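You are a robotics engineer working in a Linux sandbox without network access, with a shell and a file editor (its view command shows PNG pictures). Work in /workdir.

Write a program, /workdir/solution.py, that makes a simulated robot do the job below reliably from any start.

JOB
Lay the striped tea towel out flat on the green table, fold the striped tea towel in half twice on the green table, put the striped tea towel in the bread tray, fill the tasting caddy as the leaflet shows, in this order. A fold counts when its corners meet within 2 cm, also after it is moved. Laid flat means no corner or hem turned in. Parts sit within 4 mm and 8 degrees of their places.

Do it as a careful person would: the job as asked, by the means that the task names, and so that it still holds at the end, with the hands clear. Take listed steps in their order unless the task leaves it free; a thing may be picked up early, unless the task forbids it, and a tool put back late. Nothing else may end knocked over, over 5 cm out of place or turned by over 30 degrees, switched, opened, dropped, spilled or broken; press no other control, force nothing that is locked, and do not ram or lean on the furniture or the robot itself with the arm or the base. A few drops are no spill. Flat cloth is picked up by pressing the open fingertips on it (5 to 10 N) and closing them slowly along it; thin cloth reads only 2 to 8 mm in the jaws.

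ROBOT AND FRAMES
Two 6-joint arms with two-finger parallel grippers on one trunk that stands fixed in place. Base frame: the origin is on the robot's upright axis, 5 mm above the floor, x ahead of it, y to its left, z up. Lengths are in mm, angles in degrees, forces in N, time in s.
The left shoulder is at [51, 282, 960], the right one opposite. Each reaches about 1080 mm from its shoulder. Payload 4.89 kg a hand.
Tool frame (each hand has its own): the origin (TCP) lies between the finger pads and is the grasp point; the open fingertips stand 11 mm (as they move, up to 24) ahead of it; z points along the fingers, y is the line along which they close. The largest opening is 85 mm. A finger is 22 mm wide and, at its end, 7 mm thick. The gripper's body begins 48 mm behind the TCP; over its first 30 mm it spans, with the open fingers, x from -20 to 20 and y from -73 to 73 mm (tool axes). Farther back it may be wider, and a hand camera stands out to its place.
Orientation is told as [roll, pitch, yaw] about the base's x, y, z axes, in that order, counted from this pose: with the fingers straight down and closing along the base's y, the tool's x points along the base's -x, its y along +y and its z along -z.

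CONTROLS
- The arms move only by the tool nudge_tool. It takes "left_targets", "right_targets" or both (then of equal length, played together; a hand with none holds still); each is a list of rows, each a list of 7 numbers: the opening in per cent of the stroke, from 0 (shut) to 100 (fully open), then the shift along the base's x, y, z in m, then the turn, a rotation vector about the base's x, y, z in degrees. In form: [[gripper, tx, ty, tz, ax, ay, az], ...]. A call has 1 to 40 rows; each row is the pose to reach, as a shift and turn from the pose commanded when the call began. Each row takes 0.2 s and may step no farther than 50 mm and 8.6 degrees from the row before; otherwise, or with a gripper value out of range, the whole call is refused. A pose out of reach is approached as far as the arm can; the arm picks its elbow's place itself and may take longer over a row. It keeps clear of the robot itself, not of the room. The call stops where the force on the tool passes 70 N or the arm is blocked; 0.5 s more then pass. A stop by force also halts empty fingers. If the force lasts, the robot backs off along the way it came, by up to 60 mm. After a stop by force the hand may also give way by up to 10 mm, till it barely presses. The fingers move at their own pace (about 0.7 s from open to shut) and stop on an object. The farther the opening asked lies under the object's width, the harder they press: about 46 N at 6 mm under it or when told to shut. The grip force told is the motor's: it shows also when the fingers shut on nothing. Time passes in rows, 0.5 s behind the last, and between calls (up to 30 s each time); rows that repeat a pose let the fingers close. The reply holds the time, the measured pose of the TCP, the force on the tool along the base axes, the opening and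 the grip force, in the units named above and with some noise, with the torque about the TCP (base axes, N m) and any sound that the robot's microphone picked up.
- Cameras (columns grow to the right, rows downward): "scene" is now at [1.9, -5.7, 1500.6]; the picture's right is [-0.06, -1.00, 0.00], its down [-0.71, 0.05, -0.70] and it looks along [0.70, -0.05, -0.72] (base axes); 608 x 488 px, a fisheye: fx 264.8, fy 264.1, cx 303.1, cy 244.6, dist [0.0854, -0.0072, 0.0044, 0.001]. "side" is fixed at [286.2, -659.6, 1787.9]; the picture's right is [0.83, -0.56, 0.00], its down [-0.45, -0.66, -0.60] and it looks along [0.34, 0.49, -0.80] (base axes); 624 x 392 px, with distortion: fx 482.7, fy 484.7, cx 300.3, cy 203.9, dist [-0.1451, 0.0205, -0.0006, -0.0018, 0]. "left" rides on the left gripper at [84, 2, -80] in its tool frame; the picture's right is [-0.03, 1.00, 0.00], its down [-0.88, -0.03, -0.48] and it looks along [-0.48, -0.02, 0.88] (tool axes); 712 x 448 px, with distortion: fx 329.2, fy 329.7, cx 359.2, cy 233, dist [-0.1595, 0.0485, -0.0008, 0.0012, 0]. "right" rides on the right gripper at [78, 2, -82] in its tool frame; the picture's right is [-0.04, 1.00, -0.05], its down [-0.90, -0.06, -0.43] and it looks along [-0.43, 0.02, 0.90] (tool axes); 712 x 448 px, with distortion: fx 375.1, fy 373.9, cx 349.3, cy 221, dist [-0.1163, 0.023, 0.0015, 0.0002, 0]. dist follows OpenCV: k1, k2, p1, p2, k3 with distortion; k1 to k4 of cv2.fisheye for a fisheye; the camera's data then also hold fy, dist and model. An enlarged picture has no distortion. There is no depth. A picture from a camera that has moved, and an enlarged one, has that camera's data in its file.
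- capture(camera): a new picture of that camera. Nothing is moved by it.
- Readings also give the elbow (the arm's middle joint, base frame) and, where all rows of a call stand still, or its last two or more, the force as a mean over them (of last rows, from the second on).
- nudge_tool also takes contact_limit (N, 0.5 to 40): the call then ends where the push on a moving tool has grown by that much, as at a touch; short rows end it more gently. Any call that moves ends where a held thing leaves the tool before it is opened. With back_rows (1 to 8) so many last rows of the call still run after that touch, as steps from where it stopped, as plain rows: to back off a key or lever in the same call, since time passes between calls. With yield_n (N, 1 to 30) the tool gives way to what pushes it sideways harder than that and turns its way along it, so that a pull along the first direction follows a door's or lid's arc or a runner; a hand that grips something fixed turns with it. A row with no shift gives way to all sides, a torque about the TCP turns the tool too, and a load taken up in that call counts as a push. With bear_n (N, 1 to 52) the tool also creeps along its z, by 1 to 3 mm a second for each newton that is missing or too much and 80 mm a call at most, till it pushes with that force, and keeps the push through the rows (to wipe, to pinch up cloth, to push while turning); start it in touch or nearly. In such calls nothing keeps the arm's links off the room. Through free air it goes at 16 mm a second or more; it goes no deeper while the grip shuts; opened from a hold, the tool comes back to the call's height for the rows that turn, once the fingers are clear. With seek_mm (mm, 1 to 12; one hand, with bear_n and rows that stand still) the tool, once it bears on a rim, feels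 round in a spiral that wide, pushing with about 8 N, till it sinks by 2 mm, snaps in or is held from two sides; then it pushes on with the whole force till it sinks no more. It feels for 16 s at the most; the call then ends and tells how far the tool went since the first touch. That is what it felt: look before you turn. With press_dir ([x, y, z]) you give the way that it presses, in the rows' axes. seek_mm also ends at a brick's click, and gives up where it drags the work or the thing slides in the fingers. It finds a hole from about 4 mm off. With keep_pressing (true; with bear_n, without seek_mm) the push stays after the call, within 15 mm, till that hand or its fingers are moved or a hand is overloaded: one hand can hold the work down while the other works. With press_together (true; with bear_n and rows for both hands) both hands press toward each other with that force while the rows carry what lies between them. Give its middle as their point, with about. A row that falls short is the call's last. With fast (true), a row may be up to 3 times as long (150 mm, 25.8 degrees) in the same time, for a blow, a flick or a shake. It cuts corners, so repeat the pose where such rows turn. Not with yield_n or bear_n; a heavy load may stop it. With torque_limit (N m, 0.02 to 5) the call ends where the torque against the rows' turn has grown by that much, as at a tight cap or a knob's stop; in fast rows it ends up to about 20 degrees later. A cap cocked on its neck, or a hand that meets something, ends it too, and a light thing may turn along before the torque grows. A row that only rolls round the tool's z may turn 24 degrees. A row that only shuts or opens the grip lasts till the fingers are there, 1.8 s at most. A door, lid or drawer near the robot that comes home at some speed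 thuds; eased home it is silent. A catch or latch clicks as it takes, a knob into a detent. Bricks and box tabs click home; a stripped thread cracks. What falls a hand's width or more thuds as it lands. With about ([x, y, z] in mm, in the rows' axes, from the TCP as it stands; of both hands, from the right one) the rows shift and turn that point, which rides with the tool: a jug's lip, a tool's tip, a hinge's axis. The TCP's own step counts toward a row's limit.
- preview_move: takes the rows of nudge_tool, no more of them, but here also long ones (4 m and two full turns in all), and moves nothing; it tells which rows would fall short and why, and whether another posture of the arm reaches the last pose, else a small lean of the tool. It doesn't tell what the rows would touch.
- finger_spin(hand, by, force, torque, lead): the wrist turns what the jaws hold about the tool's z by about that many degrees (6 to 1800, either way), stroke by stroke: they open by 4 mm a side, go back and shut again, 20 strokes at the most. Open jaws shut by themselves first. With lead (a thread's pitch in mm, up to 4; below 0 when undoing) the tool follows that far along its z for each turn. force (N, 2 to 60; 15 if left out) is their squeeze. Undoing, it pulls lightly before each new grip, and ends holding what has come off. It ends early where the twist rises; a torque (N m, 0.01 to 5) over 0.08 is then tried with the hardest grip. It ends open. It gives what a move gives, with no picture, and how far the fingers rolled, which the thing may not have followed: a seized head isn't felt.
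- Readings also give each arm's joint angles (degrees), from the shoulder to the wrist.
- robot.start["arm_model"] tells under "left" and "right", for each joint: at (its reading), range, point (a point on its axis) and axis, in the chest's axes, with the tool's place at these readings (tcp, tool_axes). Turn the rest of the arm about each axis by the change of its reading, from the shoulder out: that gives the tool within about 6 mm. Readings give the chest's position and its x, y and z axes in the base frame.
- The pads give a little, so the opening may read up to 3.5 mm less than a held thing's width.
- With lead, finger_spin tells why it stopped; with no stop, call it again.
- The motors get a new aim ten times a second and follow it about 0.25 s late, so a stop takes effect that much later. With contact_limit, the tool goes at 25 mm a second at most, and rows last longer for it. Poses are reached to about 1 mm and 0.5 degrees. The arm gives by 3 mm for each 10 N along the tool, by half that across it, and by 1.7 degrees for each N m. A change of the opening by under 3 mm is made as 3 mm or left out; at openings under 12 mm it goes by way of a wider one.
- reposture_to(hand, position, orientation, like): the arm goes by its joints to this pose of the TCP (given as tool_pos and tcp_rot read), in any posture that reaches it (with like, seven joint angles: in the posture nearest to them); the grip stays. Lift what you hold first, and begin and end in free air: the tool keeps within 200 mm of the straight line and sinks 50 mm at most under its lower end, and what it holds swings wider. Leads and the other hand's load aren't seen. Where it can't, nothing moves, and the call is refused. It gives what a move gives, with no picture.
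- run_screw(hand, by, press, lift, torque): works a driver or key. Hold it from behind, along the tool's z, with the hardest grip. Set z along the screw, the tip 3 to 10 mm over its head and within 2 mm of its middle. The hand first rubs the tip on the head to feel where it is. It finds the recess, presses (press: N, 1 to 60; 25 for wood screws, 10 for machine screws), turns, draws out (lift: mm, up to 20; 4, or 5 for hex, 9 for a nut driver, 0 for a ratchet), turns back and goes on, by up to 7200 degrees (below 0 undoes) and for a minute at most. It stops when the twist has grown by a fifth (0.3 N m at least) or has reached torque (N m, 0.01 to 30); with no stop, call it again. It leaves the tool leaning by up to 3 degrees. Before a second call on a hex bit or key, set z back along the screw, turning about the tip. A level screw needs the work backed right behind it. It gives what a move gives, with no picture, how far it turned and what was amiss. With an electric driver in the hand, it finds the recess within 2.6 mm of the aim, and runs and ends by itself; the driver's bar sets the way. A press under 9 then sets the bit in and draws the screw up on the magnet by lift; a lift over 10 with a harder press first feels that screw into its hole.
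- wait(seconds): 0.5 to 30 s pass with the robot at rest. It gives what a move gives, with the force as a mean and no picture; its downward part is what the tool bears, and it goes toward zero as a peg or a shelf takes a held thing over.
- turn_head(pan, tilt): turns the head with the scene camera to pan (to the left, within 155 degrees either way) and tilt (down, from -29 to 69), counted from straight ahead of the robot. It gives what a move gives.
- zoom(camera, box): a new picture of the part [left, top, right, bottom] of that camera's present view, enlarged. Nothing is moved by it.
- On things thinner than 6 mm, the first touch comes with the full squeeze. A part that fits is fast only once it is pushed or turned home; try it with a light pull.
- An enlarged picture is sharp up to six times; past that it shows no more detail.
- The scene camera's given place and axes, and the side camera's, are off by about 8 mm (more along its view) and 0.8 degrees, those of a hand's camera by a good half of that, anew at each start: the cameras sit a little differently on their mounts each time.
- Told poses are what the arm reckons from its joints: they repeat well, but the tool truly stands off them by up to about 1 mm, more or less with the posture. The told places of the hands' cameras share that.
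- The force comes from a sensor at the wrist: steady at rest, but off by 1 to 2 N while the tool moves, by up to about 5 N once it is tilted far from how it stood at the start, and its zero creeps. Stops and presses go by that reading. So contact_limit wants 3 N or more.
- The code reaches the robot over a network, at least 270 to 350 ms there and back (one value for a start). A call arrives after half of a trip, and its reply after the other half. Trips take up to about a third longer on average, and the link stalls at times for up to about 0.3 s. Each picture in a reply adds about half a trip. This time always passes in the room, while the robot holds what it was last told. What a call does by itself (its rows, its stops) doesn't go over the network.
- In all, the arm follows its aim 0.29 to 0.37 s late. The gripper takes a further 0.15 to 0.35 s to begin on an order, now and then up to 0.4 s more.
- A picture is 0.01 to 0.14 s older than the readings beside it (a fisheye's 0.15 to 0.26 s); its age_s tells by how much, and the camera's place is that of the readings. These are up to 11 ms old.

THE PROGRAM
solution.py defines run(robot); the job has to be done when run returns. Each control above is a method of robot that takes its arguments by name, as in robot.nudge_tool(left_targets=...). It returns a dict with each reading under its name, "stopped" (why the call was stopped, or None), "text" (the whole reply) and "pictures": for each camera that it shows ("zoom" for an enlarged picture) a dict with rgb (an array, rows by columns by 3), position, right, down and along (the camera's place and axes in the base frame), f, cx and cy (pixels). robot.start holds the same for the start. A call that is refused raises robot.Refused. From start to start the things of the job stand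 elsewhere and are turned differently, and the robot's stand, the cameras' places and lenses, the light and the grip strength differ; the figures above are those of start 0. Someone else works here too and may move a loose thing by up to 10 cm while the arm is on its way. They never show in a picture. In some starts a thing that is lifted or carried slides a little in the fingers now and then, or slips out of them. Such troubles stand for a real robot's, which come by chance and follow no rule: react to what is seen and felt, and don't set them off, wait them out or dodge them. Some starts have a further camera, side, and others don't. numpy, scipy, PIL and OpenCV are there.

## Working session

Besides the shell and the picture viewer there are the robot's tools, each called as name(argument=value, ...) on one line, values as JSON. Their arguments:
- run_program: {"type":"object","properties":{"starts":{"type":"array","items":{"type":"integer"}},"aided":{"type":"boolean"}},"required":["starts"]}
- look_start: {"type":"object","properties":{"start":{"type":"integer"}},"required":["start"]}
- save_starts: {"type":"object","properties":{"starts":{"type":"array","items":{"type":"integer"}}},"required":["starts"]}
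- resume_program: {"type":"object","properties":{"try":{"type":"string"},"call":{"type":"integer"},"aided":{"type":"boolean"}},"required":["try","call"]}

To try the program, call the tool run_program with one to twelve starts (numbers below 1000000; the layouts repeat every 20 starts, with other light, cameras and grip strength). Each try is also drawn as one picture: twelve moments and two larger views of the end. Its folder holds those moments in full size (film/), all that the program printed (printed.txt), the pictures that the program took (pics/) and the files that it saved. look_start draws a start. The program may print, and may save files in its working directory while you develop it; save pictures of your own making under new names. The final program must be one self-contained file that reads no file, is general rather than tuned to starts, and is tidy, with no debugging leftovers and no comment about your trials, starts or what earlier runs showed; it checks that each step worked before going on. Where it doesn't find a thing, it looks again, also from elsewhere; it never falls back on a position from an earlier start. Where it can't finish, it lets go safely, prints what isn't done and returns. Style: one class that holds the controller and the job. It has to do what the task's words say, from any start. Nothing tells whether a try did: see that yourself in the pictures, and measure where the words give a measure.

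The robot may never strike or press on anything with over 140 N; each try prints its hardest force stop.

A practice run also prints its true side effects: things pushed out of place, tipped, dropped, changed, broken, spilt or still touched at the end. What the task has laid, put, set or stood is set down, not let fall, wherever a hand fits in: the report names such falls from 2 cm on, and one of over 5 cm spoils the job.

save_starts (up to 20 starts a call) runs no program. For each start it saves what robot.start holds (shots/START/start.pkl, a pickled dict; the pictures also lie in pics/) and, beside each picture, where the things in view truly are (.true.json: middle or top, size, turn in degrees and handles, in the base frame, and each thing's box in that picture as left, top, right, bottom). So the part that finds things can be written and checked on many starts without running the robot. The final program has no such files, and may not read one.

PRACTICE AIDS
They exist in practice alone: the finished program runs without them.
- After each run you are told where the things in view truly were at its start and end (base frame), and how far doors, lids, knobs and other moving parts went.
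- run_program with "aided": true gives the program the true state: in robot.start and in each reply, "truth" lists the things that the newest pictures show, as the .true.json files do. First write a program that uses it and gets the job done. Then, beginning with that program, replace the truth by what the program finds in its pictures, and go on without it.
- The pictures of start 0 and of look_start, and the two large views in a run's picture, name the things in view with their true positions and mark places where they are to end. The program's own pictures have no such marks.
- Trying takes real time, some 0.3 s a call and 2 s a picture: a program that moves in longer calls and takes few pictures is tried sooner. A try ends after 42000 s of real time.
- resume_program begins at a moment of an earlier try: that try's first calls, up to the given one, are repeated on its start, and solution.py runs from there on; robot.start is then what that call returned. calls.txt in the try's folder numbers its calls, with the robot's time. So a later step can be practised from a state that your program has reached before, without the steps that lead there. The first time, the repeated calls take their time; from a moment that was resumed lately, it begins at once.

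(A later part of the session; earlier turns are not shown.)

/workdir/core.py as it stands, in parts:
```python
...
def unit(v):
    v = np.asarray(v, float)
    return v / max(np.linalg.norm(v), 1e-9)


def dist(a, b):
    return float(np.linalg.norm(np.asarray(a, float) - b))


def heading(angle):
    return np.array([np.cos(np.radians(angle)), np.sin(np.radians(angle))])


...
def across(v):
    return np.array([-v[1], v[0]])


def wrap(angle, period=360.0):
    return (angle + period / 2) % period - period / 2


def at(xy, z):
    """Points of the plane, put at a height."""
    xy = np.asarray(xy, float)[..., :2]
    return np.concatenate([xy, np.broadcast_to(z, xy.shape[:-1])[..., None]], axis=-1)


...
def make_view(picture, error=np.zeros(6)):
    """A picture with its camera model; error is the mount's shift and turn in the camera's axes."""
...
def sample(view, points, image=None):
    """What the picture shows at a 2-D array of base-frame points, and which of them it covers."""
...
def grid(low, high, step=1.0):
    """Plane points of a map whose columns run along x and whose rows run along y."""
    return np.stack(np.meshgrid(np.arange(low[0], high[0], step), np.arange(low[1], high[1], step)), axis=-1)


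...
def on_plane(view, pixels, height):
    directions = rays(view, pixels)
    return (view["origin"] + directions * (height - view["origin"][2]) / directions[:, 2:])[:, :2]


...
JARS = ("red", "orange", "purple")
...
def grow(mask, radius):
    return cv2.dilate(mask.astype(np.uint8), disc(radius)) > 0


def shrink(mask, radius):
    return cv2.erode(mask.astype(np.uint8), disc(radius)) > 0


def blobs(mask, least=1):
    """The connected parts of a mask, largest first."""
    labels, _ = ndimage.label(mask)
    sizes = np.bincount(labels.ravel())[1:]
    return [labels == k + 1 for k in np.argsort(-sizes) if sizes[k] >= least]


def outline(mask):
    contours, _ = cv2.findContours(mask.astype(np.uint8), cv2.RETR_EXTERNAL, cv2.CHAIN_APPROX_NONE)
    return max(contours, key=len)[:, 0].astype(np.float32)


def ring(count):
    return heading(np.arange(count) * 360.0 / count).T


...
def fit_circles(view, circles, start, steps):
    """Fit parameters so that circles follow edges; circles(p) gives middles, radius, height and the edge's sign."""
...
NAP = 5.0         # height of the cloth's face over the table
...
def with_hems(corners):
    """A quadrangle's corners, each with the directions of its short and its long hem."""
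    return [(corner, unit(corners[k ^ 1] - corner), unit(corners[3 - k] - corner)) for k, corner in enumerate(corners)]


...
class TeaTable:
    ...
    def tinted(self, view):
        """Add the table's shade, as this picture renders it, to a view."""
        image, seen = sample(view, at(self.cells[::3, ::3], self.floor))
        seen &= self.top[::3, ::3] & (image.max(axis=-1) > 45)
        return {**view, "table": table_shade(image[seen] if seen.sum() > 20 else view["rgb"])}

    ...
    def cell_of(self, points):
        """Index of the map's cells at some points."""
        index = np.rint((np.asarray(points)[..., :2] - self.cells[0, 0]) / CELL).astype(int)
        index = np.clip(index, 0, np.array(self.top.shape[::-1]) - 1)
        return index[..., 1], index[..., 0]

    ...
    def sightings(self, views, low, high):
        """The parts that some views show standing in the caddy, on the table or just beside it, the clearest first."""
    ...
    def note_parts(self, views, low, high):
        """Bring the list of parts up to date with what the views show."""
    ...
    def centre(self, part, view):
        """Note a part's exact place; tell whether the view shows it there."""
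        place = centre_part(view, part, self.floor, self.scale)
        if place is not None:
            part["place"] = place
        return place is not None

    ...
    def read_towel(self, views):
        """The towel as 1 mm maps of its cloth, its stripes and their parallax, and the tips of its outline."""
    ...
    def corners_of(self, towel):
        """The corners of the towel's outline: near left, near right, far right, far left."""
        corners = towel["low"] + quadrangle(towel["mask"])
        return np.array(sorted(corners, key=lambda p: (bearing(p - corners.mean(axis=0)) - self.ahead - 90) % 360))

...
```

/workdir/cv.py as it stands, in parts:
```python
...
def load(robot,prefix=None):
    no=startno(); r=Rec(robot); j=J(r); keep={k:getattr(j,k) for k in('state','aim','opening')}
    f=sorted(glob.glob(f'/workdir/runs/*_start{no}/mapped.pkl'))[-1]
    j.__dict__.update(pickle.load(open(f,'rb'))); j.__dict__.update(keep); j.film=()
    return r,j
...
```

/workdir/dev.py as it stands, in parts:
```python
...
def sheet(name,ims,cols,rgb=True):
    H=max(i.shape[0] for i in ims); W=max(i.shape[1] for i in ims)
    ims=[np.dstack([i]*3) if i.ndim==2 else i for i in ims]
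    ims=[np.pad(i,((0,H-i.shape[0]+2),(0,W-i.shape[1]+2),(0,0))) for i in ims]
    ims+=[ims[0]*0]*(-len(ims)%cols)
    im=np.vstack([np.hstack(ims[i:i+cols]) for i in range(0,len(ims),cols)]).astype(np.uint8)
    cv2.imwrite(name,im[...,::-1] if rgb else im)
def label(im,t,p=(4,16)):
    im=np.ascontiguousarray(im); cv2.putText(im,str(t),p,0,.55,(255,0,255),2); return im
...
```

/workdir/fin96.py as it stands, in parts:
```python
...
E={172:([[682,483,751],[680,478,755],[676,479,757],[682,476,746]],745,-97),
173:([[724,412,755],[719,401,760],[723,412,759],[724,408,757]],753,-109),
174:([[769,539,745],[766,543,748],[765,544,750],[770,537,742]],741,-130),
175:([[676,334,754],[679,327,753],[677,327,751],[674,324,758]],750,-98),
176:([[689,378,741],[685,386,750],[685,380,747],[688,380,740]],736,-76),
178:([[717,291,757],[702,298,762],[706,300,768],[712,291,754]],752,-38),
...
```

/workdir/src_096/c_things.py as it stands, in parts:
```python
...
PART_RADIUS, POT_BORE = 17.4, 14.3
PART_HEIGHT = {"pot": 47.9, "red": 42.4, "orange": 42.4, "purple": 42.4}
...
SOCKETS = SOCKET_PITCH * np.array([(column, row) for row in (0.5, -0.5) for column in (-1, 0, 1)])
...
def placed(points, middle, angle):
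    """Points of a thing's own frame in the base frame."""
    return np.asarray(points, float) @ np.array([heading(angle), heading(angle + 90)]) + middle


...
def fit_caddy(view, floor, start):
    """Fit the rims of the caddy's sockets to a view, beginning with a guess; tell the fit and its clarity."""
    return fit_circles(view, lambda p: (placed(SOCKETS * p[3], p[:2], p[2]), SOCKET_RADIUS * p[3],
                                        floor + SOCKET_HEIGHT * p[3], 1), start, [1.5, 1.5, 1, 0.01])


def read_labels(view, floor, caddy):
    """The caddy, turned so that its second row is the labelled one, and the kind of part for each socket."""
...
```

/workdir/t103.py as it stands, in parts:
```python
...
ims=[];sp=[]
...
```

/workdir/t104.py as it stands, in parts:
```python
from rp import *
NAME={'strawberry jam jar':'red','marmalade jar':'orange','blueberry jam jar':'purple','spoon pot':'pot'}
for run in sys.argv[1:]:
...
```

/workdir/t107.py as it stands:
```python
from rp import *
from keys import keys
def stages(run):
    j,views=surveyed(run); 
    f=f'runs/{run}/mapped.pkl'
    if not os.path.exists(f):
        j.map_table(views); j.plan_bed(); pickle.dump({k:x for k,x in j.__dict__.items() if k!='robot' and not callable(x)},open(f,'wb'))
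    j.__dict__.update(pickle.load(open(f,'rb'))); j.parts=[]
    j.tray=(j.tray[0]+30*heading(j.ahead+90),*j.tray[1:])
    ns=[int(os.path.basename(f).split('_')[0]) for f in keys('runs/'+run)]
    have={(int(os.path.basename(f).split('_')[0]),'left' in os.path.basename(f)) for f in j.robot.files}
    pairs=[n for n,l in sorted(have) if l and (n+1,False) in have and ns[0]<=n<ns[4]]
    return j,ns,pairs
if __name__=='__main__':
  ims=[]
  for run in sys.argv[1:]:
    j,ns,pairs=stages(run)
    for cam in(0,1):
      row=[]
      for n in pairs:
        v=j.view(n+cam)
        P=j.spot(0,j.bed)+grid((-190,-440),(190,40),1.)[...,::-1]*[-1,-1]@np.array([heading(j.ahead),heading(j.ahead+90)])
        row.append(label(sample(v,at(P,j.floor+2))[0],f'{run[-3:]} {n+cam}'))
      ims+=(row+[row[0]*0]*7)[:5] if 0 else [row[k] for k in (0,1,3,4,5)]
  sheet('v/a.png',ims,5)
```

```bash
cd /workdir && sed -n 113,131p src/c_things.py; sed -n 166,175p src/c_things.py; cat > t125.py <<'E'
from t107 import *
for run in sys.argv[1:]:
    try: j,ns,pairs=stages(run); print(run,'ok',j.floor,j.ahead,flush=True)
    except Exception as e: print(run,'fail',repr(e),flush=True)
E
(python3 t125.py 096_start{176,172,173,174,175,178} > a.out 2>&1 & python3 t125.py 096_start{179,180,187,188,189,190} > b.out 2>&1; wait); cat a.out b.out
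cat > t126.py <<'E'
from t107 import *
np.set_printoptions(precision=1,suppress=True,linewidth=200)
j,ns,pairs=stages('096_start176'); ims=[]
for n in (650,694,709,723,737,751,766,780,794,809):
    view=j.view(n); middle=j.caddy[:2]
    fit,cl=fit_caddy(view,j.floor,j.caddy); j.caddy=fit; j.note_parts([view],middle-260,middle+260)
    if n==650: (*_,facing,_),kinds=read_labels(view,j.floor,j.caddy)
    sockets=placed(SOCKETS*j.caddy[3],j.caddy[:2],facing+wrap(j.caddy[2]-facing,180))
    row=[]
    for p in j.parts:
        if p['foot']:
            a=p['place'].copy(); ok=j.centre(p,view); s=min(sockets,key=lambda s:dist(s,a)); row.append((p['kind'],round(dist(a,s),1),ok,round(dist(p['place'],s),1)))
            if p['kind']=='red':
                im=sample(view,at(grid(s-40,s+40,.25),j.floor+p['foot']+PART_HEIGHT['red']*j.scale))[0]
                for q,c in((a,(0,0,255)),(p['place'],(0,255,0))): cv2.circle(im,tuple(((q-s+40)*4).astype(int)),int(4*PART_RADIUS*j.scale),c,1)
                ims.append(label(im,n))
    print(n,fit,round(cl,2),row)
sheet('v/a.png',ims,4)
E
python3 t126.py
```

```text
def fit_circles(view, circles, start, steps):
    """Fit parameters so that circles follow edges; circles(p) gives middles, radius, height and the edge's sign."""
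    image = cv2.GaussianBlur(np.log(view["rgb"].astype(np.float32) + 20), (0, 0), 1.0)
    spokes = ring(48)

    def weakness(p, width):
        middles, radius, height, sign = circles(p)
        (inner, seen), (outer, also) = (sample(view, at(middles[:, None] + (radius + d) * spokes, height), image)
                                        for d in (-width, width))
        step = sign * (inner - outer).mean(axis=-1) if sign else abs(inner - outer).max(axis=-1)
        return -np.mean(np.arcsinh(step / 0.15) * seen * also)

    best = np.array(start, float)
    for width in (2.5, 1.2, 0.6):
        simplex = np.vstack([best, best + np.diag(steps) * width])
        best = optimize.minimize(weakness, best, (width,), "Nelder-Mead",
                                 options={"initial_simplex": simplex, "xatol": 0.02, "fatol": 1e-3}).x
    return best, -weakness(best, 1.2)

def centre_part(view, part, floor, scale):
    """The exact place of a part, from the rim of its top; None if that does not show near its place."""
    radius, sign = (POT_BORE, -1) if part["kind"] == "pot" else (PART_RADIUS, 0)
    height = floor + part["foot"] + PART_HEIGHT[part["kind"]] * scale
    for start in part["place"] + np.vstack([(0, 0), 3.5 * ring(4)]):
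        place, clarity = fit_circles(view, lambda p: (p[None], radius * scale, height, sign), start, [1.0, 1.0])
        if clarity > 1.4 and dist(place, part["place"]) < 8:
            return place
    return None

096_start176 ok 731.0 4.0
096_start172 ok 740.0 1.6846978092191307
096_start173 ok 748.0 -1.0
096_start174 ok 736.0 7.0
096_start175 ok 745.0 -5.0
096_start178 ok 747.0 1.0
096_start179 ok 734.0 0.0
096_start180 ok 735.0 -2.0
096_start187 ok 731.0 -5.0
096_start188 ok 734.0 6.0
096_start189 ok 744.0 0.0
096_start190 ok 738.0 -2.784365069489894
650 [ 835.4 -238.9   84.4    1. ] 1.88 []
694 [ 835.2 -238.8   84.4    1. ] 1.38 [('pot', 1.1, True, 0.3), ('pot', 2.4, True, 0.6), ('pot', 0.1, True, 0.2)]
709 [ 835.6 -238.8   84.4    1. ] 1.21 [('pot', 1.7, True, 0.3), ('pot', 2.1, True, 0.5), ('pot', 1.2, True, 0.2), ('red', 0.1, True, 4.0)]
723 [ 835.2 -239.1   84.3    1. ] 1.2 [('pot', 2.7, True, 0.5), ('pot', 0.6, True, 0.3), ('pot', 1.1, True, 0.1), ('red', 0.8, True, 4.5)]
737 [ 835.4 -238.8   84.4    1. ] 1.2 [('pot', 1.4, True, 0.3), ('pot', 1.0, True, 0.6), ('pot', 0.6, True, 0.2), ('red', 2.2, True, 5.2)]
751 [ 835.4 -238.7   84.4    1. ] 1.21 [('pot', 1.8, True, 0.6), ('pot', 1.2, True, 0.3), ('pot', 0.2, True, 0.2), ('red', 1.1, True, 4.3)]
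766 [ 835.4 -238.9   84.4    1. ] 1.2 [('pot', 0.7, True, 0.3), ('pot', 0.7, True, 0.6), ('pot', 0.7, True, 0.2), ('red', 2.2, True, 4.7)]
780 [ 835.4 -238.9   84.3    1. ] 1.18 [('pot', 1.6, True, 0.4), ('pot', 1.2, True, 0.6), ('pot', 0.3, True, 0.2), ('red', 1.1, True, 0.7)]
794 [ 835.4 -238.8   84.3    1. ] 1.11 [('pot', 1.3, True, 0.3), ('pot', 2.2, True, 0.7), ('pot', 0.4, True, 0.3), ('red', 2.1, True, 0.8), ('orange', 0.3, True, 0.4)]
809 [ 835.6 -238.6   84.4    1. ] 0.94 [('pot', 1.4, True, 0.2), ('pot', 1.9, True, 0.7), ('pot', 0.6, True, 0.2), ('red', 1.2, True, 0.8), ('orange', 0.6, True, 0.2), ('purple', 0.8, True, 0.4)]
```

View /workdir/v/a.png

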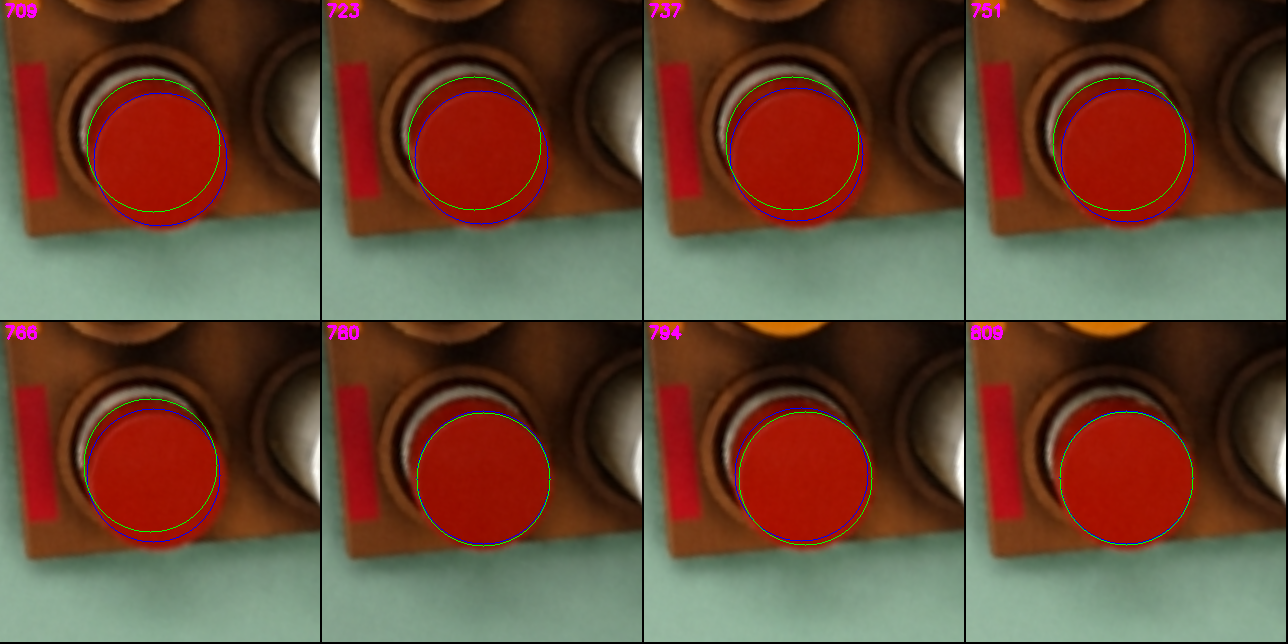

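```bash
cd /workdir && cat > t127.py <<'E'
from t107 import *
num=lambda f:int(os.path.basename(f).split('_')[0])
for run in sys.argv[1:]:
  try:
    j,ns,pairs=stages(run); out=[]
    true={k:np.array([t for t in j.robot.things if n in t['name']][0]['middle'][:2]) for k,n in(('red','strawberry'),('orange','marmalade'),('purple','blueberry'))}
    have={num(f):f for f in j.robot.files}
    for n,f in have.items():
        if 'right' not in os.path.basename(f) or n-1 in have or n<20: continue
        if ns[0]<=n<=ns[4]: continue
        v=j.view(n); H=v['origin'][2]-j.floor; mid=on_plane(v,v['centre'],j.floor)[0]
        if H>345: continue
        sockets=None
        if n>ns[4] and H>300 and dist(v['origin'][:2],j.caddy[:2])<110:
            fit,cl=fit_caddy(v,j.floor,j.caddy)
            if cl>.6 and dist(fit[:2],j.caddy[:2])<3: sockets=placed(SOCKETS*fit[3],fit[:2],fit[2]); mid=fit[:2]
        R=130 if H>220 else 70
        for p in j.sightings([v],mid-R,mid+R):
            if p['kind']=='pot': continue
            if p['foot'] and sockets is not None: ref,tag=min(sockets,key=lambda s:dist(s,p['place'])),'caddy'
            elif not p['foot']: ref,tag=true[p['kind']],'far' if H>220 else 'near'
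            else: continue
            if dist(ref,p['place'])<9: out.append(dict(run=run,n=n,f=f,view={k:x for k,x in v.items() if k not in('rgb','hidden')},hidden=np.packbits(v['hidden']),part=p,ref=ref,tag=tag,floor=j.floor,scale=j.scale))
        if H<220:
            for k,ref in true.items():
                if dist(ref,mid)<70 and not any(o['n']==n and o['part']['kind']==k for o in out):
                    last=[o for o in out if o['n']==n-2 and o['part']['kind']==k]
                    if last: out.append({**last[0],'n':n,'f':f,'view':{k:x for k,x in v.items() if k not in('rgb','hidden')},'hidden':np.packbits(v['hidden']),'tag':'near2'})
    pickle.dump(out,open(f'runs/{run}/jars.pkl','wb')); print(run,len(out),flush=True)
  except Exception as e: print(run,'fail',repr(e),flush=True)
E
(timeout 560 python3 t127.py $(cd runs; ls -d 096_* 087_start15[0-5]) > a.out 2>&1 & timeout 560 python3 t127.py $(cd runs; ls -d 090_* 087_start{146,156,158,159,160}) > b.out 2>&1; wait); cat a.out b.out | tr '\n' ';'
```

```text
087_start150 fail KeyError('middle');087_start151 fail KeyError('middle');087_start152 fail KeyError('middle');087_start153 fail KeyError('middle');087_start154 fail KeyError('middle');087_start155 fail KeyError('middle');096_start172 fail KeyError('middle');096_start173 fail KeyError('middle');096_start174 fail KeyError('middle');096_start175 fail KeyError('middle');096_start176 fail KeyError('middle');096_start178 fail KeyError('middle');096_start179 fail KeyError('middle');096_start180 fail KeyError('middle');096_start187 fail KeyError('middle');096_start188 fail KeyError('middle');096_start189 fail KeyError('middle');096_start190 fail KeyError('middle');087_start146 fail KeyError('middle');087_start156 fail KeyError('middle');087_start158 fail KeyError('middle');087_start159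 fail KeyError('middle');087_start160 fail KeyError('middle');090_start161 fail KeyError('middle');090_start162 fail KeyError('middle');090_start163 fail KeyError('middle');090_start164 fail KeyError('middle');090_start165 fail KeyError('middle');090_start166 fail KeyError('middle');090_start167 fail KeyError('middle');090_start168 fail KeyError('middle');090_start169 fail KeyError('middle');090_start170 fail KeyError('middle');090_start171 fail KeyError('middle');090_start177 fail KeyError('middle');
```

```bash
cd /workdir && python3 - <<'E'
s=open('t127.py').read()
s=s.replace("true={k:np.array([t for t in j.robot.things if n in t['name']][0]['middle'][:2]) for","true={k:np.array(([t['middle'][:2] for t in j.robot.things if t['name'].startswith(n) and t['name'].endswith('jar') and 'middle' in t]+[[0,0]])[0]) for")
open('t127.py','w').write(s)
E
(timeout 560 python3 t127.py $(cd runs; ls -d 096_* 087_start15[0-5]) > a.out 2>&1 & timeout 560 python3 t127.py $(cd runs; ls -d 090_* 087_start{146,156,158,159,160}) > b.out 2>&1; wait); cat a.out b.out | tr '\n' ';'
```

```text
087_start150 6;087_start151 7;087_start152 6;087_start153 6;087_start154 6;087_start155 6;096_start172 6;096_start173 6;096_start174 6;096_start175 6;096_start176 11;096_start178 6;096_start179 6;096_start180 6;096_start187 8;096_start188 8;096_start189 0;096_start190 6;087_start146 6;087_start156 6;087_start158 6;087_start159 0;087_start160 6;090_start161 0;090_start162 0;090_start163 6;090_start164 7;090_start165 6;090_start166 6;090_start167 6;090_start168 6;090_start169 6;090_start170 6;090_start171 0;090_start177 6;
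```

```bash
cd /workdir && python3 -c "
import json
print([t for t in json.load(open('shots/176/pics/000_scene.true.json'))['things'] if 'straw' in t['name']])"
```

```text
[{'name': 'strawberry jam jar', 'centre': [662.0, -114.0, 752.0], 'size': [35.0, 35.0, 42.0], 'yaw': -144.0, 'tilt': 0, 'foot_top_z': [731.0, 773.0], 'box': [340, 214, 349, 228]}]
```

```bash
cd /workdir && sed -i "s/'middle'/'centre'/g" t127.py && (timeout 400 python3 t127.py $(cd runs; ls -d 096_* 087_start15[0-5]) > a.out 2>&1 & timeout 400 python3 t127.py $(cd runs; ls -d 090_* 087_start{146,156,158,159,160}) > b.out 2>&1; wait); cat a.out b.out | tr '\n' ';'; cat > t128.py <<'E'
from core import *
from dev import *
D=[d for f in sorted(glob.glob('runs/*/jars.pkl')) for d in pickle.load(open(f,'rb'))]
def V(d):
    rgb=cv2.imread(d['f'])[...,::-1].copy(); return {**d['view'],'rgb':rgb,'hidden':np.unpackbits(d['hidden']).reshape(rgb.shape[:2])}
def skirt(L):
    def f(view,part,floor,scale):
        height=floor+part['foot']+PART_HEIGHT[part['kind']]*scale-L*scale*(ring(48)@(view['origin'][:2]-part['place'])>0)
        for start in part['place']+np.vstack([(0,0),3.5*ring(4)]):
            place,cl=fit_circles(view,lambda p:(p[None],PART_RADIUS*scale,height,0),start,[1.,1.])
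            if cl>1.4 and dist(place,part['place'])<8: return place
    return f
M={'old':centre_part,**{f's{L}':skirt(L) for L in(6,8,10)}}
if __name__=='__main__':
    R={k:[] for k in M}
    for d in D:
        v=V(d)
        for k,f in M.items():
            p=f(v,d['part'],d['floor'],d['scale']); R[k].append([np.nan]*2 if p is None else [dist(p,d['ref']),(p-d['ref'])@unit(v['origin'][:2]-d['ref'])])
    pickle.dump(R,open('jarres.pkl','wb'))
    for tag in('caddy','far','near'):
        for kind in JARS:
            I=[i for i,d in enumerate(D) if d['tag'].startswith(tag) and d['part']['kind']==kind]
            print(tag,kind,len(I),' | '.join('%s none %d med %.1f max %.1f >3.5: %d bias %.1f'%(k,np.isnan(e[:,0]).sum(),np.nanmedian(e[:,0]),np.nanmax(e[:,0]),(e[:,0]>3.5).sum(),np.nanmedian(e[:,1])) for k in M for e in [np.array(R[k])[I]]))
E
timeout 170 python3 t128.py
```

```text
087_start150 16;087_start151 26;087_start152 14;087_start153 23;087_start154 23;087_start155 20;096_start172 17;096_start173 30;096_start174 23;096_start175 29;096_start176 38;096_start178 17;096_start179 17;096_start180 21;096_start187 20;096_start188 23;096_start189 33;096_start190 16;087_start146 30;087_start156 26;087_start158 16;087_start159 12;087_start160 28;090_start161 12;090_start162 16;090_start163 14;090_start164 7;090_start165 16;090_start166 29;090_start167 21;090_start168 16;090_start169 23;090_start170 17;090_start171 8;090_start177 23;caddy red 100 old none 0 med 0.6 max 4.8 >3.5: 3 bias -0.1 | s6 none 0 med 1.5 max 3.0 >3.5: 0 bias 1.3 | s8 none 0 med 1.3 max 2.6 >3.5: 0 bias 1.0 | s10 none 0 med 1.0 max 2.3 >3.5: 0 bias 0.8
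caddy orange 61 old none 0 med 0.6 max 1.9 >3.5: 0 bias -0.4 | s6 none 0 med 0.6 max 1.5 >3.5: 0 bias -0.3 | s8 none 0 med 0.6 max 1.6 >3.5: 0 bias -0.3 | s10 none 0 med 0.7 max 1.7 >3.5: 0 bias -0.3
caddy purple 30 old none 0 med 0.8 max 1.7 >3.5: 0 bias -0.0 | s6 none 0 med 1.0 max 1.9 >3.5: 0 bias -0.2 | s8 none 0 med 1.0 max 2.4 >3.5: 0 bias 0.4 | s10 none 0 med 0.8 max 3.3 >3.5: 0 bias 0.4
far red 112 old none 0 med 0.9 max 11.2 >3.5: 1 bias 0.3 | s6 none 0 med 1.2 max 3.4 >3.5: 0 bias 1.0 | s8 none 0 med 1.0 max 2.4 >3.5: 0 bias 0.8 | s10 none 0 med 0.9 max 2.7 >3.5: 0 bias 0.7
far orange 139 old none 0 med 1.1 max 4.6 >3.5: 4 bias 0.5 | s6 none 0 med 1.4 max 5.2 >3.5: 1 bias 1.1 | s8 none 0 med 1.0 max 5.4 >3.5: 1 bias 0.7 | s10 none 0 med 1.2 max 5.1 >3.5: 3 bias 0.9
far purple 132 old none 0 med 0.9 max 4.2 >3.5: 2 bias 0.3 | s6 none 1 med 1.1 max 3.8 >3.5: 1 bias 0.8 | s8 none 0 med 1.1 max 6.6 >3.5: 2 bias 0.8 | s10 none 0 med 1.0 max 5.6 >3.5: 1 bias 0.6
near red 43 old none 4 med 0.7 max 2.0 >3.5: 0 bias 0.2 | s6 none 4 med 0.8 max 3.5 >3.5: 0 bias -0.1 | s8 none 4 med 1.1 max 2.5 >3.5: 0 bias 0.5 | s10 none 3 med 1.1 max 6.4 >3.5: 1 bias 0.8
near orange 48 old none 8 med 0.8 max 2.0 >3.5: 0 bias -0.1 | s6 none 8 med 1.0 max 2.9 >3.5: 0 bias -0.2 | s8 none 8 med 0.9 max 2.2 >3.5: 0 bias 0.3 | s10 none 8 med 1.0 max 2.6 >3.5: 0 bias -0.0
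near purple 55 old none 4 med 0.8 max 3.8 >3.5: 2 bias -0.0 | s6 none 5 med 0.8 max 5.1 >3.5: 2 bias -0.3 | s8 none 4 med 0.9 max 3.1 >3.5: 0 bias 0.1 | s10 none 4 med 0.9 max 4.6 >3.5: 1 bias 0.5
```

```bash
cd /workdir && cat > t129.py <<'E'
from t107 import *
from fin96 import E
np.set_printoptions(precision=1,suppress=True,linewidth=200)
num=lambda f:int(os.path.basename(f).split('_')[0])
j,ns,pairs=stages('096_start176')
for n in (709,723,737,751,766):
    view=j.view(n); middle=j.caddy[:2]; j.caddy=fit_caddy(view,j.floor,j.caddy)[0]; j.note_parts([view],middle-260,middle+260)
    p=[p for p in j.parts if p['kind']=='red'][0]; j.centre(p,view); s=min(placed(SOCKETS*j.caddy[3],j.caddy[:2],j.caddy[2]),key=lambda s:dist(s,p['place'])); a=dist(p['place'],s)
    m=min(num(f) for f in j.robot.files if num(f)>n); print(n,'first look %.1f'%a,'from above',j.centre(p,j.view(m)),'%.1f'%dist(p['place'],s))
ims=[]
for s in E:
    j,ns,pairs=stages(f'096_start{s}'); F={num(f):f for f in j.robot.files}; Z=[n for n,f in F.items() if 'zoom' in f][1:]
    for k in range(0,len(Z),3):
        n=max(n for n in F if n<Z[k] and 'left' in os.path.basename(F[n]) and 'right' in os.path.basename(F.get(n+1,'')))
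        towel=j.read_towel([j.view(n),j.view(n+1)]); corner,hem,side=with_hems(j.corners_of(towel))[0]; out=-unit(hem+side)
        strip=at(corner+grid((-70,-35),(80,35),.5)@[out,across(out)],j.floor); G=[]
        for z,h in zip(Z[k:k+3],('right','right','left')):
            view=j.tinted(make_view(pic(F[z]),j.mount[h]))
            image,seen=sample(view,strip,cv2.GaussianBlur(np.float32(view['rgb'])+8,(0,0),1.2))
            m=blobs(grow(shrink(seen&(image[...,0]>1.08*np.exp(view['table'][1])*image[...,1]+4)&shrink(j.top,2)[j.cell_of(strip)],1),1),2500)[0]
            P=np.argwhere(m); reach=P[:,1].max()/2-70; lat=P[P[:,1]>=P[:,1].max()-2,0].mean()/2-35; cam=view['origin']-at(corner,j.floor)
            G.append(((reach-cam[:2]@out)/cam[2],reach,lat))
            im=(255*((image-8).clip(0,255)/255)**.7).astype(np.uint8)
            for p in outline(m).astype(int): im[p[1],p[0]]=(255,255,0)
            ims.append(label(im[:,40:270],f'{s}:{z}'))
        sl,re,lat=np.transpose(G); h,t=np.polyfit(sl[:2],re[:2],1); b=re[2]-sl[2]
        C=np.array(E[s][0],float); a=E[s][2]+90+135; o=heading(a); T,B=C[C[:,2].argmax()],C[C[:,2].argmin()]
        print(s,'h %.1f jut %.1f lat %.1f'%(h,t-b,lat[1]-lat[2]),lat,'score %.1f'%np.hypot(h-NAP,.85*max(t-b,0)),'| true dz %.0f jut %.1f lat %.1f max %.1f'%(T[2]-B[2],(T-B)[:2]@o,(T-B)[:2]@across(o),max(dist(p,q) for p in C for q in C)))
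sheet('v/a.png',ims,6)
E
python3 t129.py
```

```text
709 first look 4.0 from above True 1.3
723 first look 4.6 from above True 0.7
737 first look 1.3 from above True 1.3
751 first look 4.4 from above True 1.7
766 first look 4.7 from above True 0.5
172 h 13.5 jut 5.6 lat 1.1 [1.  1.5 0.4] score 9.7 | true dz 11 jut 6.1 lat 2.9 max 12.9
173 h 7.2 jut 2.7 lat 4.5 [-0.4 -0.7 -5.2] score 3.2 | true dz 5 jut -7.7 lat 9.3 max 13.1
174 h 11.6 jut 12.7 lat 8.3 [-0.6  8.8  0.5] score 12.7 | true dz 8 jut 7.4 lat 4.4 max 11.7
175 h 13.9 jut -1.3 lat 5.9 [3.2 6.4 0.5] score 8.9 | true dz 7 jut -0.6 lat 4.2 max 11.0
176 h 23.0 jut -4.4 lat 2.3 [ 1.2  1.9 -0.4] score 18.0 | true dz 10 jut 5.7 lat -3.6 max 12.7
176 h 14.1 jut 6.2 lat -2.4 [-2.8 -2.6 -0.2] score 10.6 | true dz 10 jut 5.7 lat -3.6 max 12.7
178 h 14.3 jut 12.4 lat -7.3 [-5.  -5.4  1.9] score 14.1 | true dz 14 jut 4.9 lat -9.7 max 18.0
179 h 15.2 jut 7.5 lat 5.1 [-2.9  5.  -0. ] score 12.0 | true dz 13 jut 3.7 lat 6.1 max 17.9
180 h 13.8 jut 2.3 lat -3.2 [-0.   0.3  3.5] score 9.0 | true dz 13 jut 6.0 lat -7.0 max 16.4
187 h 17.3 jut 3.1 lat 7.0 [ 0.  -0.4 -7.4] score 12.6 | true dz 8 jut 4.6 lat 5.3 max 10.7
188 h 18.3 jut 11.8 lat 1.7 [-2.5 -3.1 -4.9] score 16.6 | true dz 14 jut 3.2 lat 5.9 max 15.5
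189 h 17.2 jut 4.0 lat 2.4 [-2.1  5.   2.6] score 12.7 | true dz 12 jut -1.9 lat -1.2 max 13.6
190 h 16.3 jut 8.4 lat 12.7 [ 4.5  9.1 -3.6] score 13.4 | true dz 15 jut 1.6 lat 12.4 max 19.5
```

View /workdir/v/a.png

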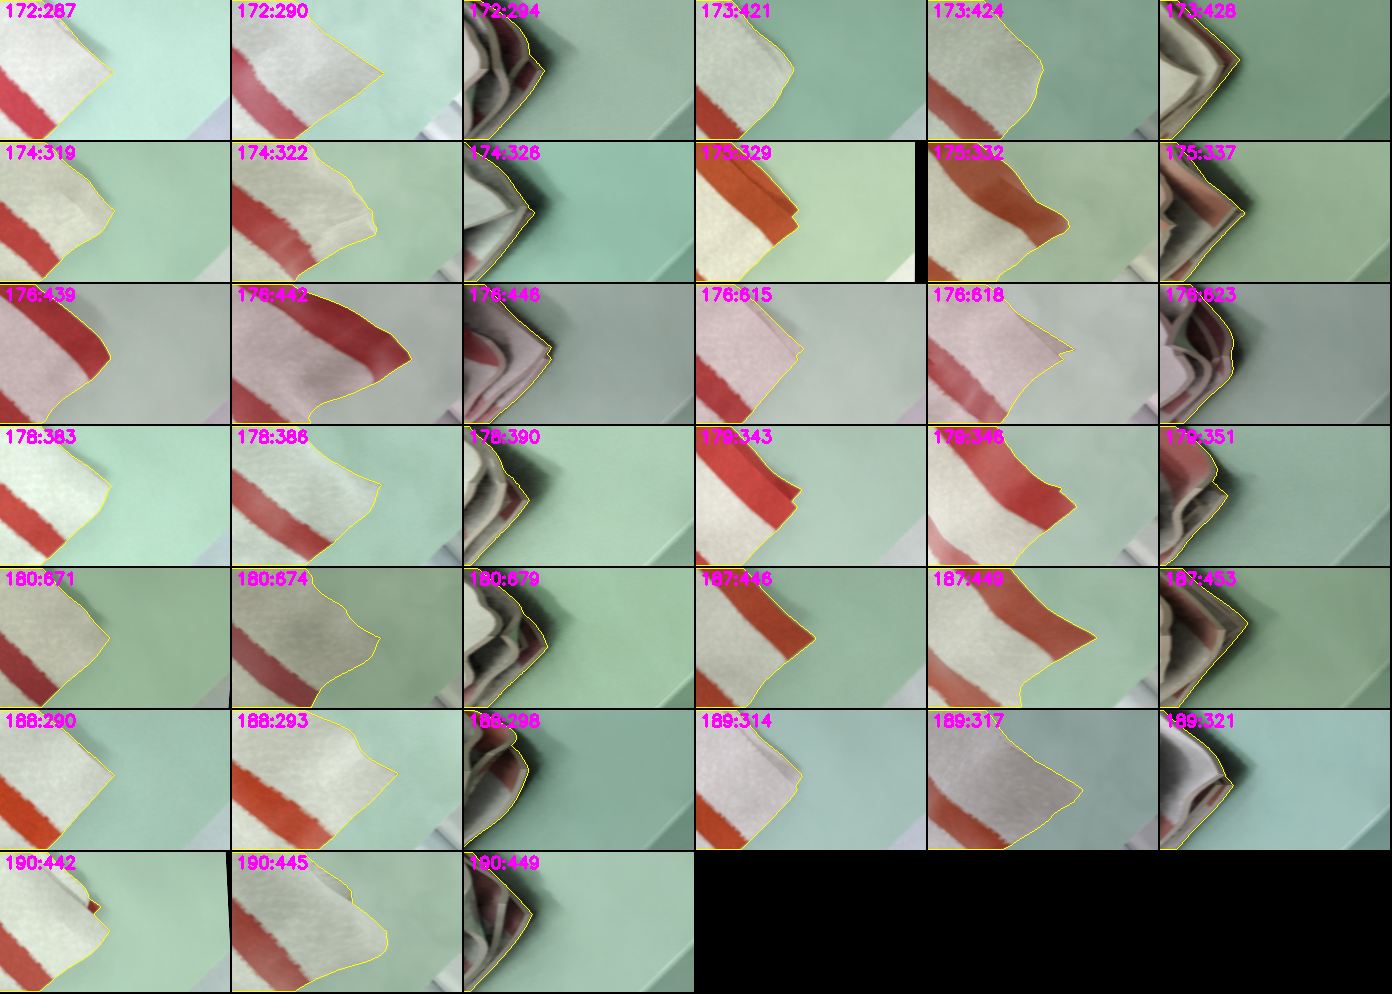

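```bash
cd /workdir && cmp solution.py final_096.py && echo same && wc -l solution.py && python3 lint.py solution.py | grep -v "unused local"; ls -dt runs/* 2>/dev/null | head -5; ls | head -80
```

```text
same
2341 solution.py
unused globals {'run'}
missing set() unused {'__init__', 'work'}
long []
runs/096_start190
runs/096_start189
runs/096_start188
runs/090_start177
runs/096_start187
__pycache__
a.out
b.out
build.py
cal5.pkl
cand_071.py
cand_073.py
core.py
cv.py
cv2_.py
cvs.py
dev.py
dj.py
drop.py
drop2.py
drop3.py
ds
e.py
e71.py
e72.py
e74.py
e80.py
e81.py
e82.py
e94.py
e95.py
e96.py
exp.py
f0.py
f1.py
f2.py
fake.py
fimg.py
fin.py
fin85.py
fin90.py
fin96.py
final_066.py
final_074.py
final_083.py
final_084.py
final_086.py
final_088.py
final_096.py
folds.py
foldset.pkl
gz.py
jarres.pkl
keys.py
keys2.py
lay.py
lay2.pkl
lay2.py
lib0.py
lint.py
lint2.py
m.py
mont.py
pics
pmap.py
rp.py
runs
s.sh
s115.pkl
s99.py
sheet.py
shots
solution.py
spread.pkl
src
src_039
src_042
src_050
src_051
src_055
src_058
src_059
src_065
src_066
```

```bash
cd /workdir && grep -n -i -E "open\(|pickle|imwrite|imread|\.save|truth|debug|start [0-9]|trial|TODO|^import|^from|^class |^def run" solution.py | head -40
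```

```text
5:import functools
6:import itertools
8:import cv2
9:import numpy as np
10:from scipy import ndimage, optimize
11:from scipy.spatial.transform import Rotation
23:class Trouble(Exception):
672:class TeaTable:
2340:def run(robot):
```

```bash
cd /workdir && timeout 500 python3 fin96.py 2>&1 | tail -20; for d in runs/096_*; do echo "$d printed: $(wc -c < $d/printed.txt)"; done; python3 -c "import solution; print('imports ok', callable(solution.run))"
```

```text
172 max3d 12.9 max2d 7.2 {'01': 7, '02': 9, '03': 9, '12': 5, '13': 9, '23': 13} [[-1, 7, 6], [-2, 2, 10], [-6, 2, 12], [0, 0, 1]]
173 max3d 13.1 max2d 12.1 {'01': 13, '02': 4, '03': 4, '12': 12, '13': 9, '23': 5} [[0, 0, 2], [-1, -12, 7], [-1, 0, 6], [1, -4, 4]]
174 max3d 11.7 max2d 8.6 {'01': 6, '02': 8, '03': 4, '12': 2, '13': 9, '23': 12} [[-2, 1, 4], [-7, 2, 7], [-8, 2, 9], [0, 0, 1]]
175 max3d 11.0 max2d 10.2 {'01': 8, '02': 8, '03': 11, '12': 3, '13': 8, '23': 8} [[-2, 7, 4], [2, 0, 3], [0, 0, 1], [-3, -3, 8]]
176 max3d 12.7 max2d 8.9 {'01': 13, '02': 7, '03': 2, '12': 7, '13': 12, '23': 8} [[0, -2, 5], [-1, 7, 14], [-3, 1, 11], [0, 0, 4]]
178 max3d 18.0 max2d 16.6 {'01': 17, '02': 18, '03': 6, '12': 7, '13': 15, '23': 18} [[3, -4, 5], [-1, 12, 10], [3, 10, 16], [0, 0, 2]]
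179 max3d 17.9 max2d 16.5 {'01': 18, '02': 14, '03': 12, '12': 7, '13': 13, '23': 15} [[-3, 10, 10], [-1, -7, 3], [0, 0, 0], [-7, -2, 13]]
180 max3d 16.4 max2d 12.2 {'01': 13, '02': 16, '03': 4, '12': 5, '13': 13, '23': 16} [[1, -3, 3], [4, 7, 11], [1, 9, 14], [0, 0, 1]]
187 max3d 10.7 max2d 7.1 {'01': 11, '02': 9, '03': 2, '12': 2, '13': 9, '23': 7} [[-7, -1, 9], [0, 0, 1], [-2, -1, 2], [-6, 1, 8]]
188 max3d 15.5 max2d 12.2 {'01': 10, '02': 15, '03': 8, '12': 5, '13': 11, '23': 16} [[5, 3, 9], [-3, 0, 14], [-6, -2, 17], [0, 0, 3]]
189 max3d 13.6 max2d 11.0 {'01': 12, '02': 11, '03': 2, '12': 14, '13': 11, '23': 10} [[0, 0, 1], [2, -1, 13], [0, 10, 5], [-1, 1, 3]]
190 max3d 19.5 max2d 18.0 {'01': 17, '02': 17, '03': 7, '12': 18, '13': 17, '23': 20} [[0, 3, 8], [8, -11, 13], [-10, -8, 17], [0, 0, 2]]
runs/096_start172 printed: 0
runs/096_start173 printed: 0
runs/096_start174 printed: 0
runs/096_start175 printed: 0
runs/096_start176 printed: 0
runs/096_start178 printed: 0
runs/096_start179 printed: 0
runs/096_start180 printed: 0
runs/096_start187 printed: 0
runs/096_start188 printed: 0
runs/096_start189 printed: 0
runs/096_start190 printed: 0
imports ok True
```

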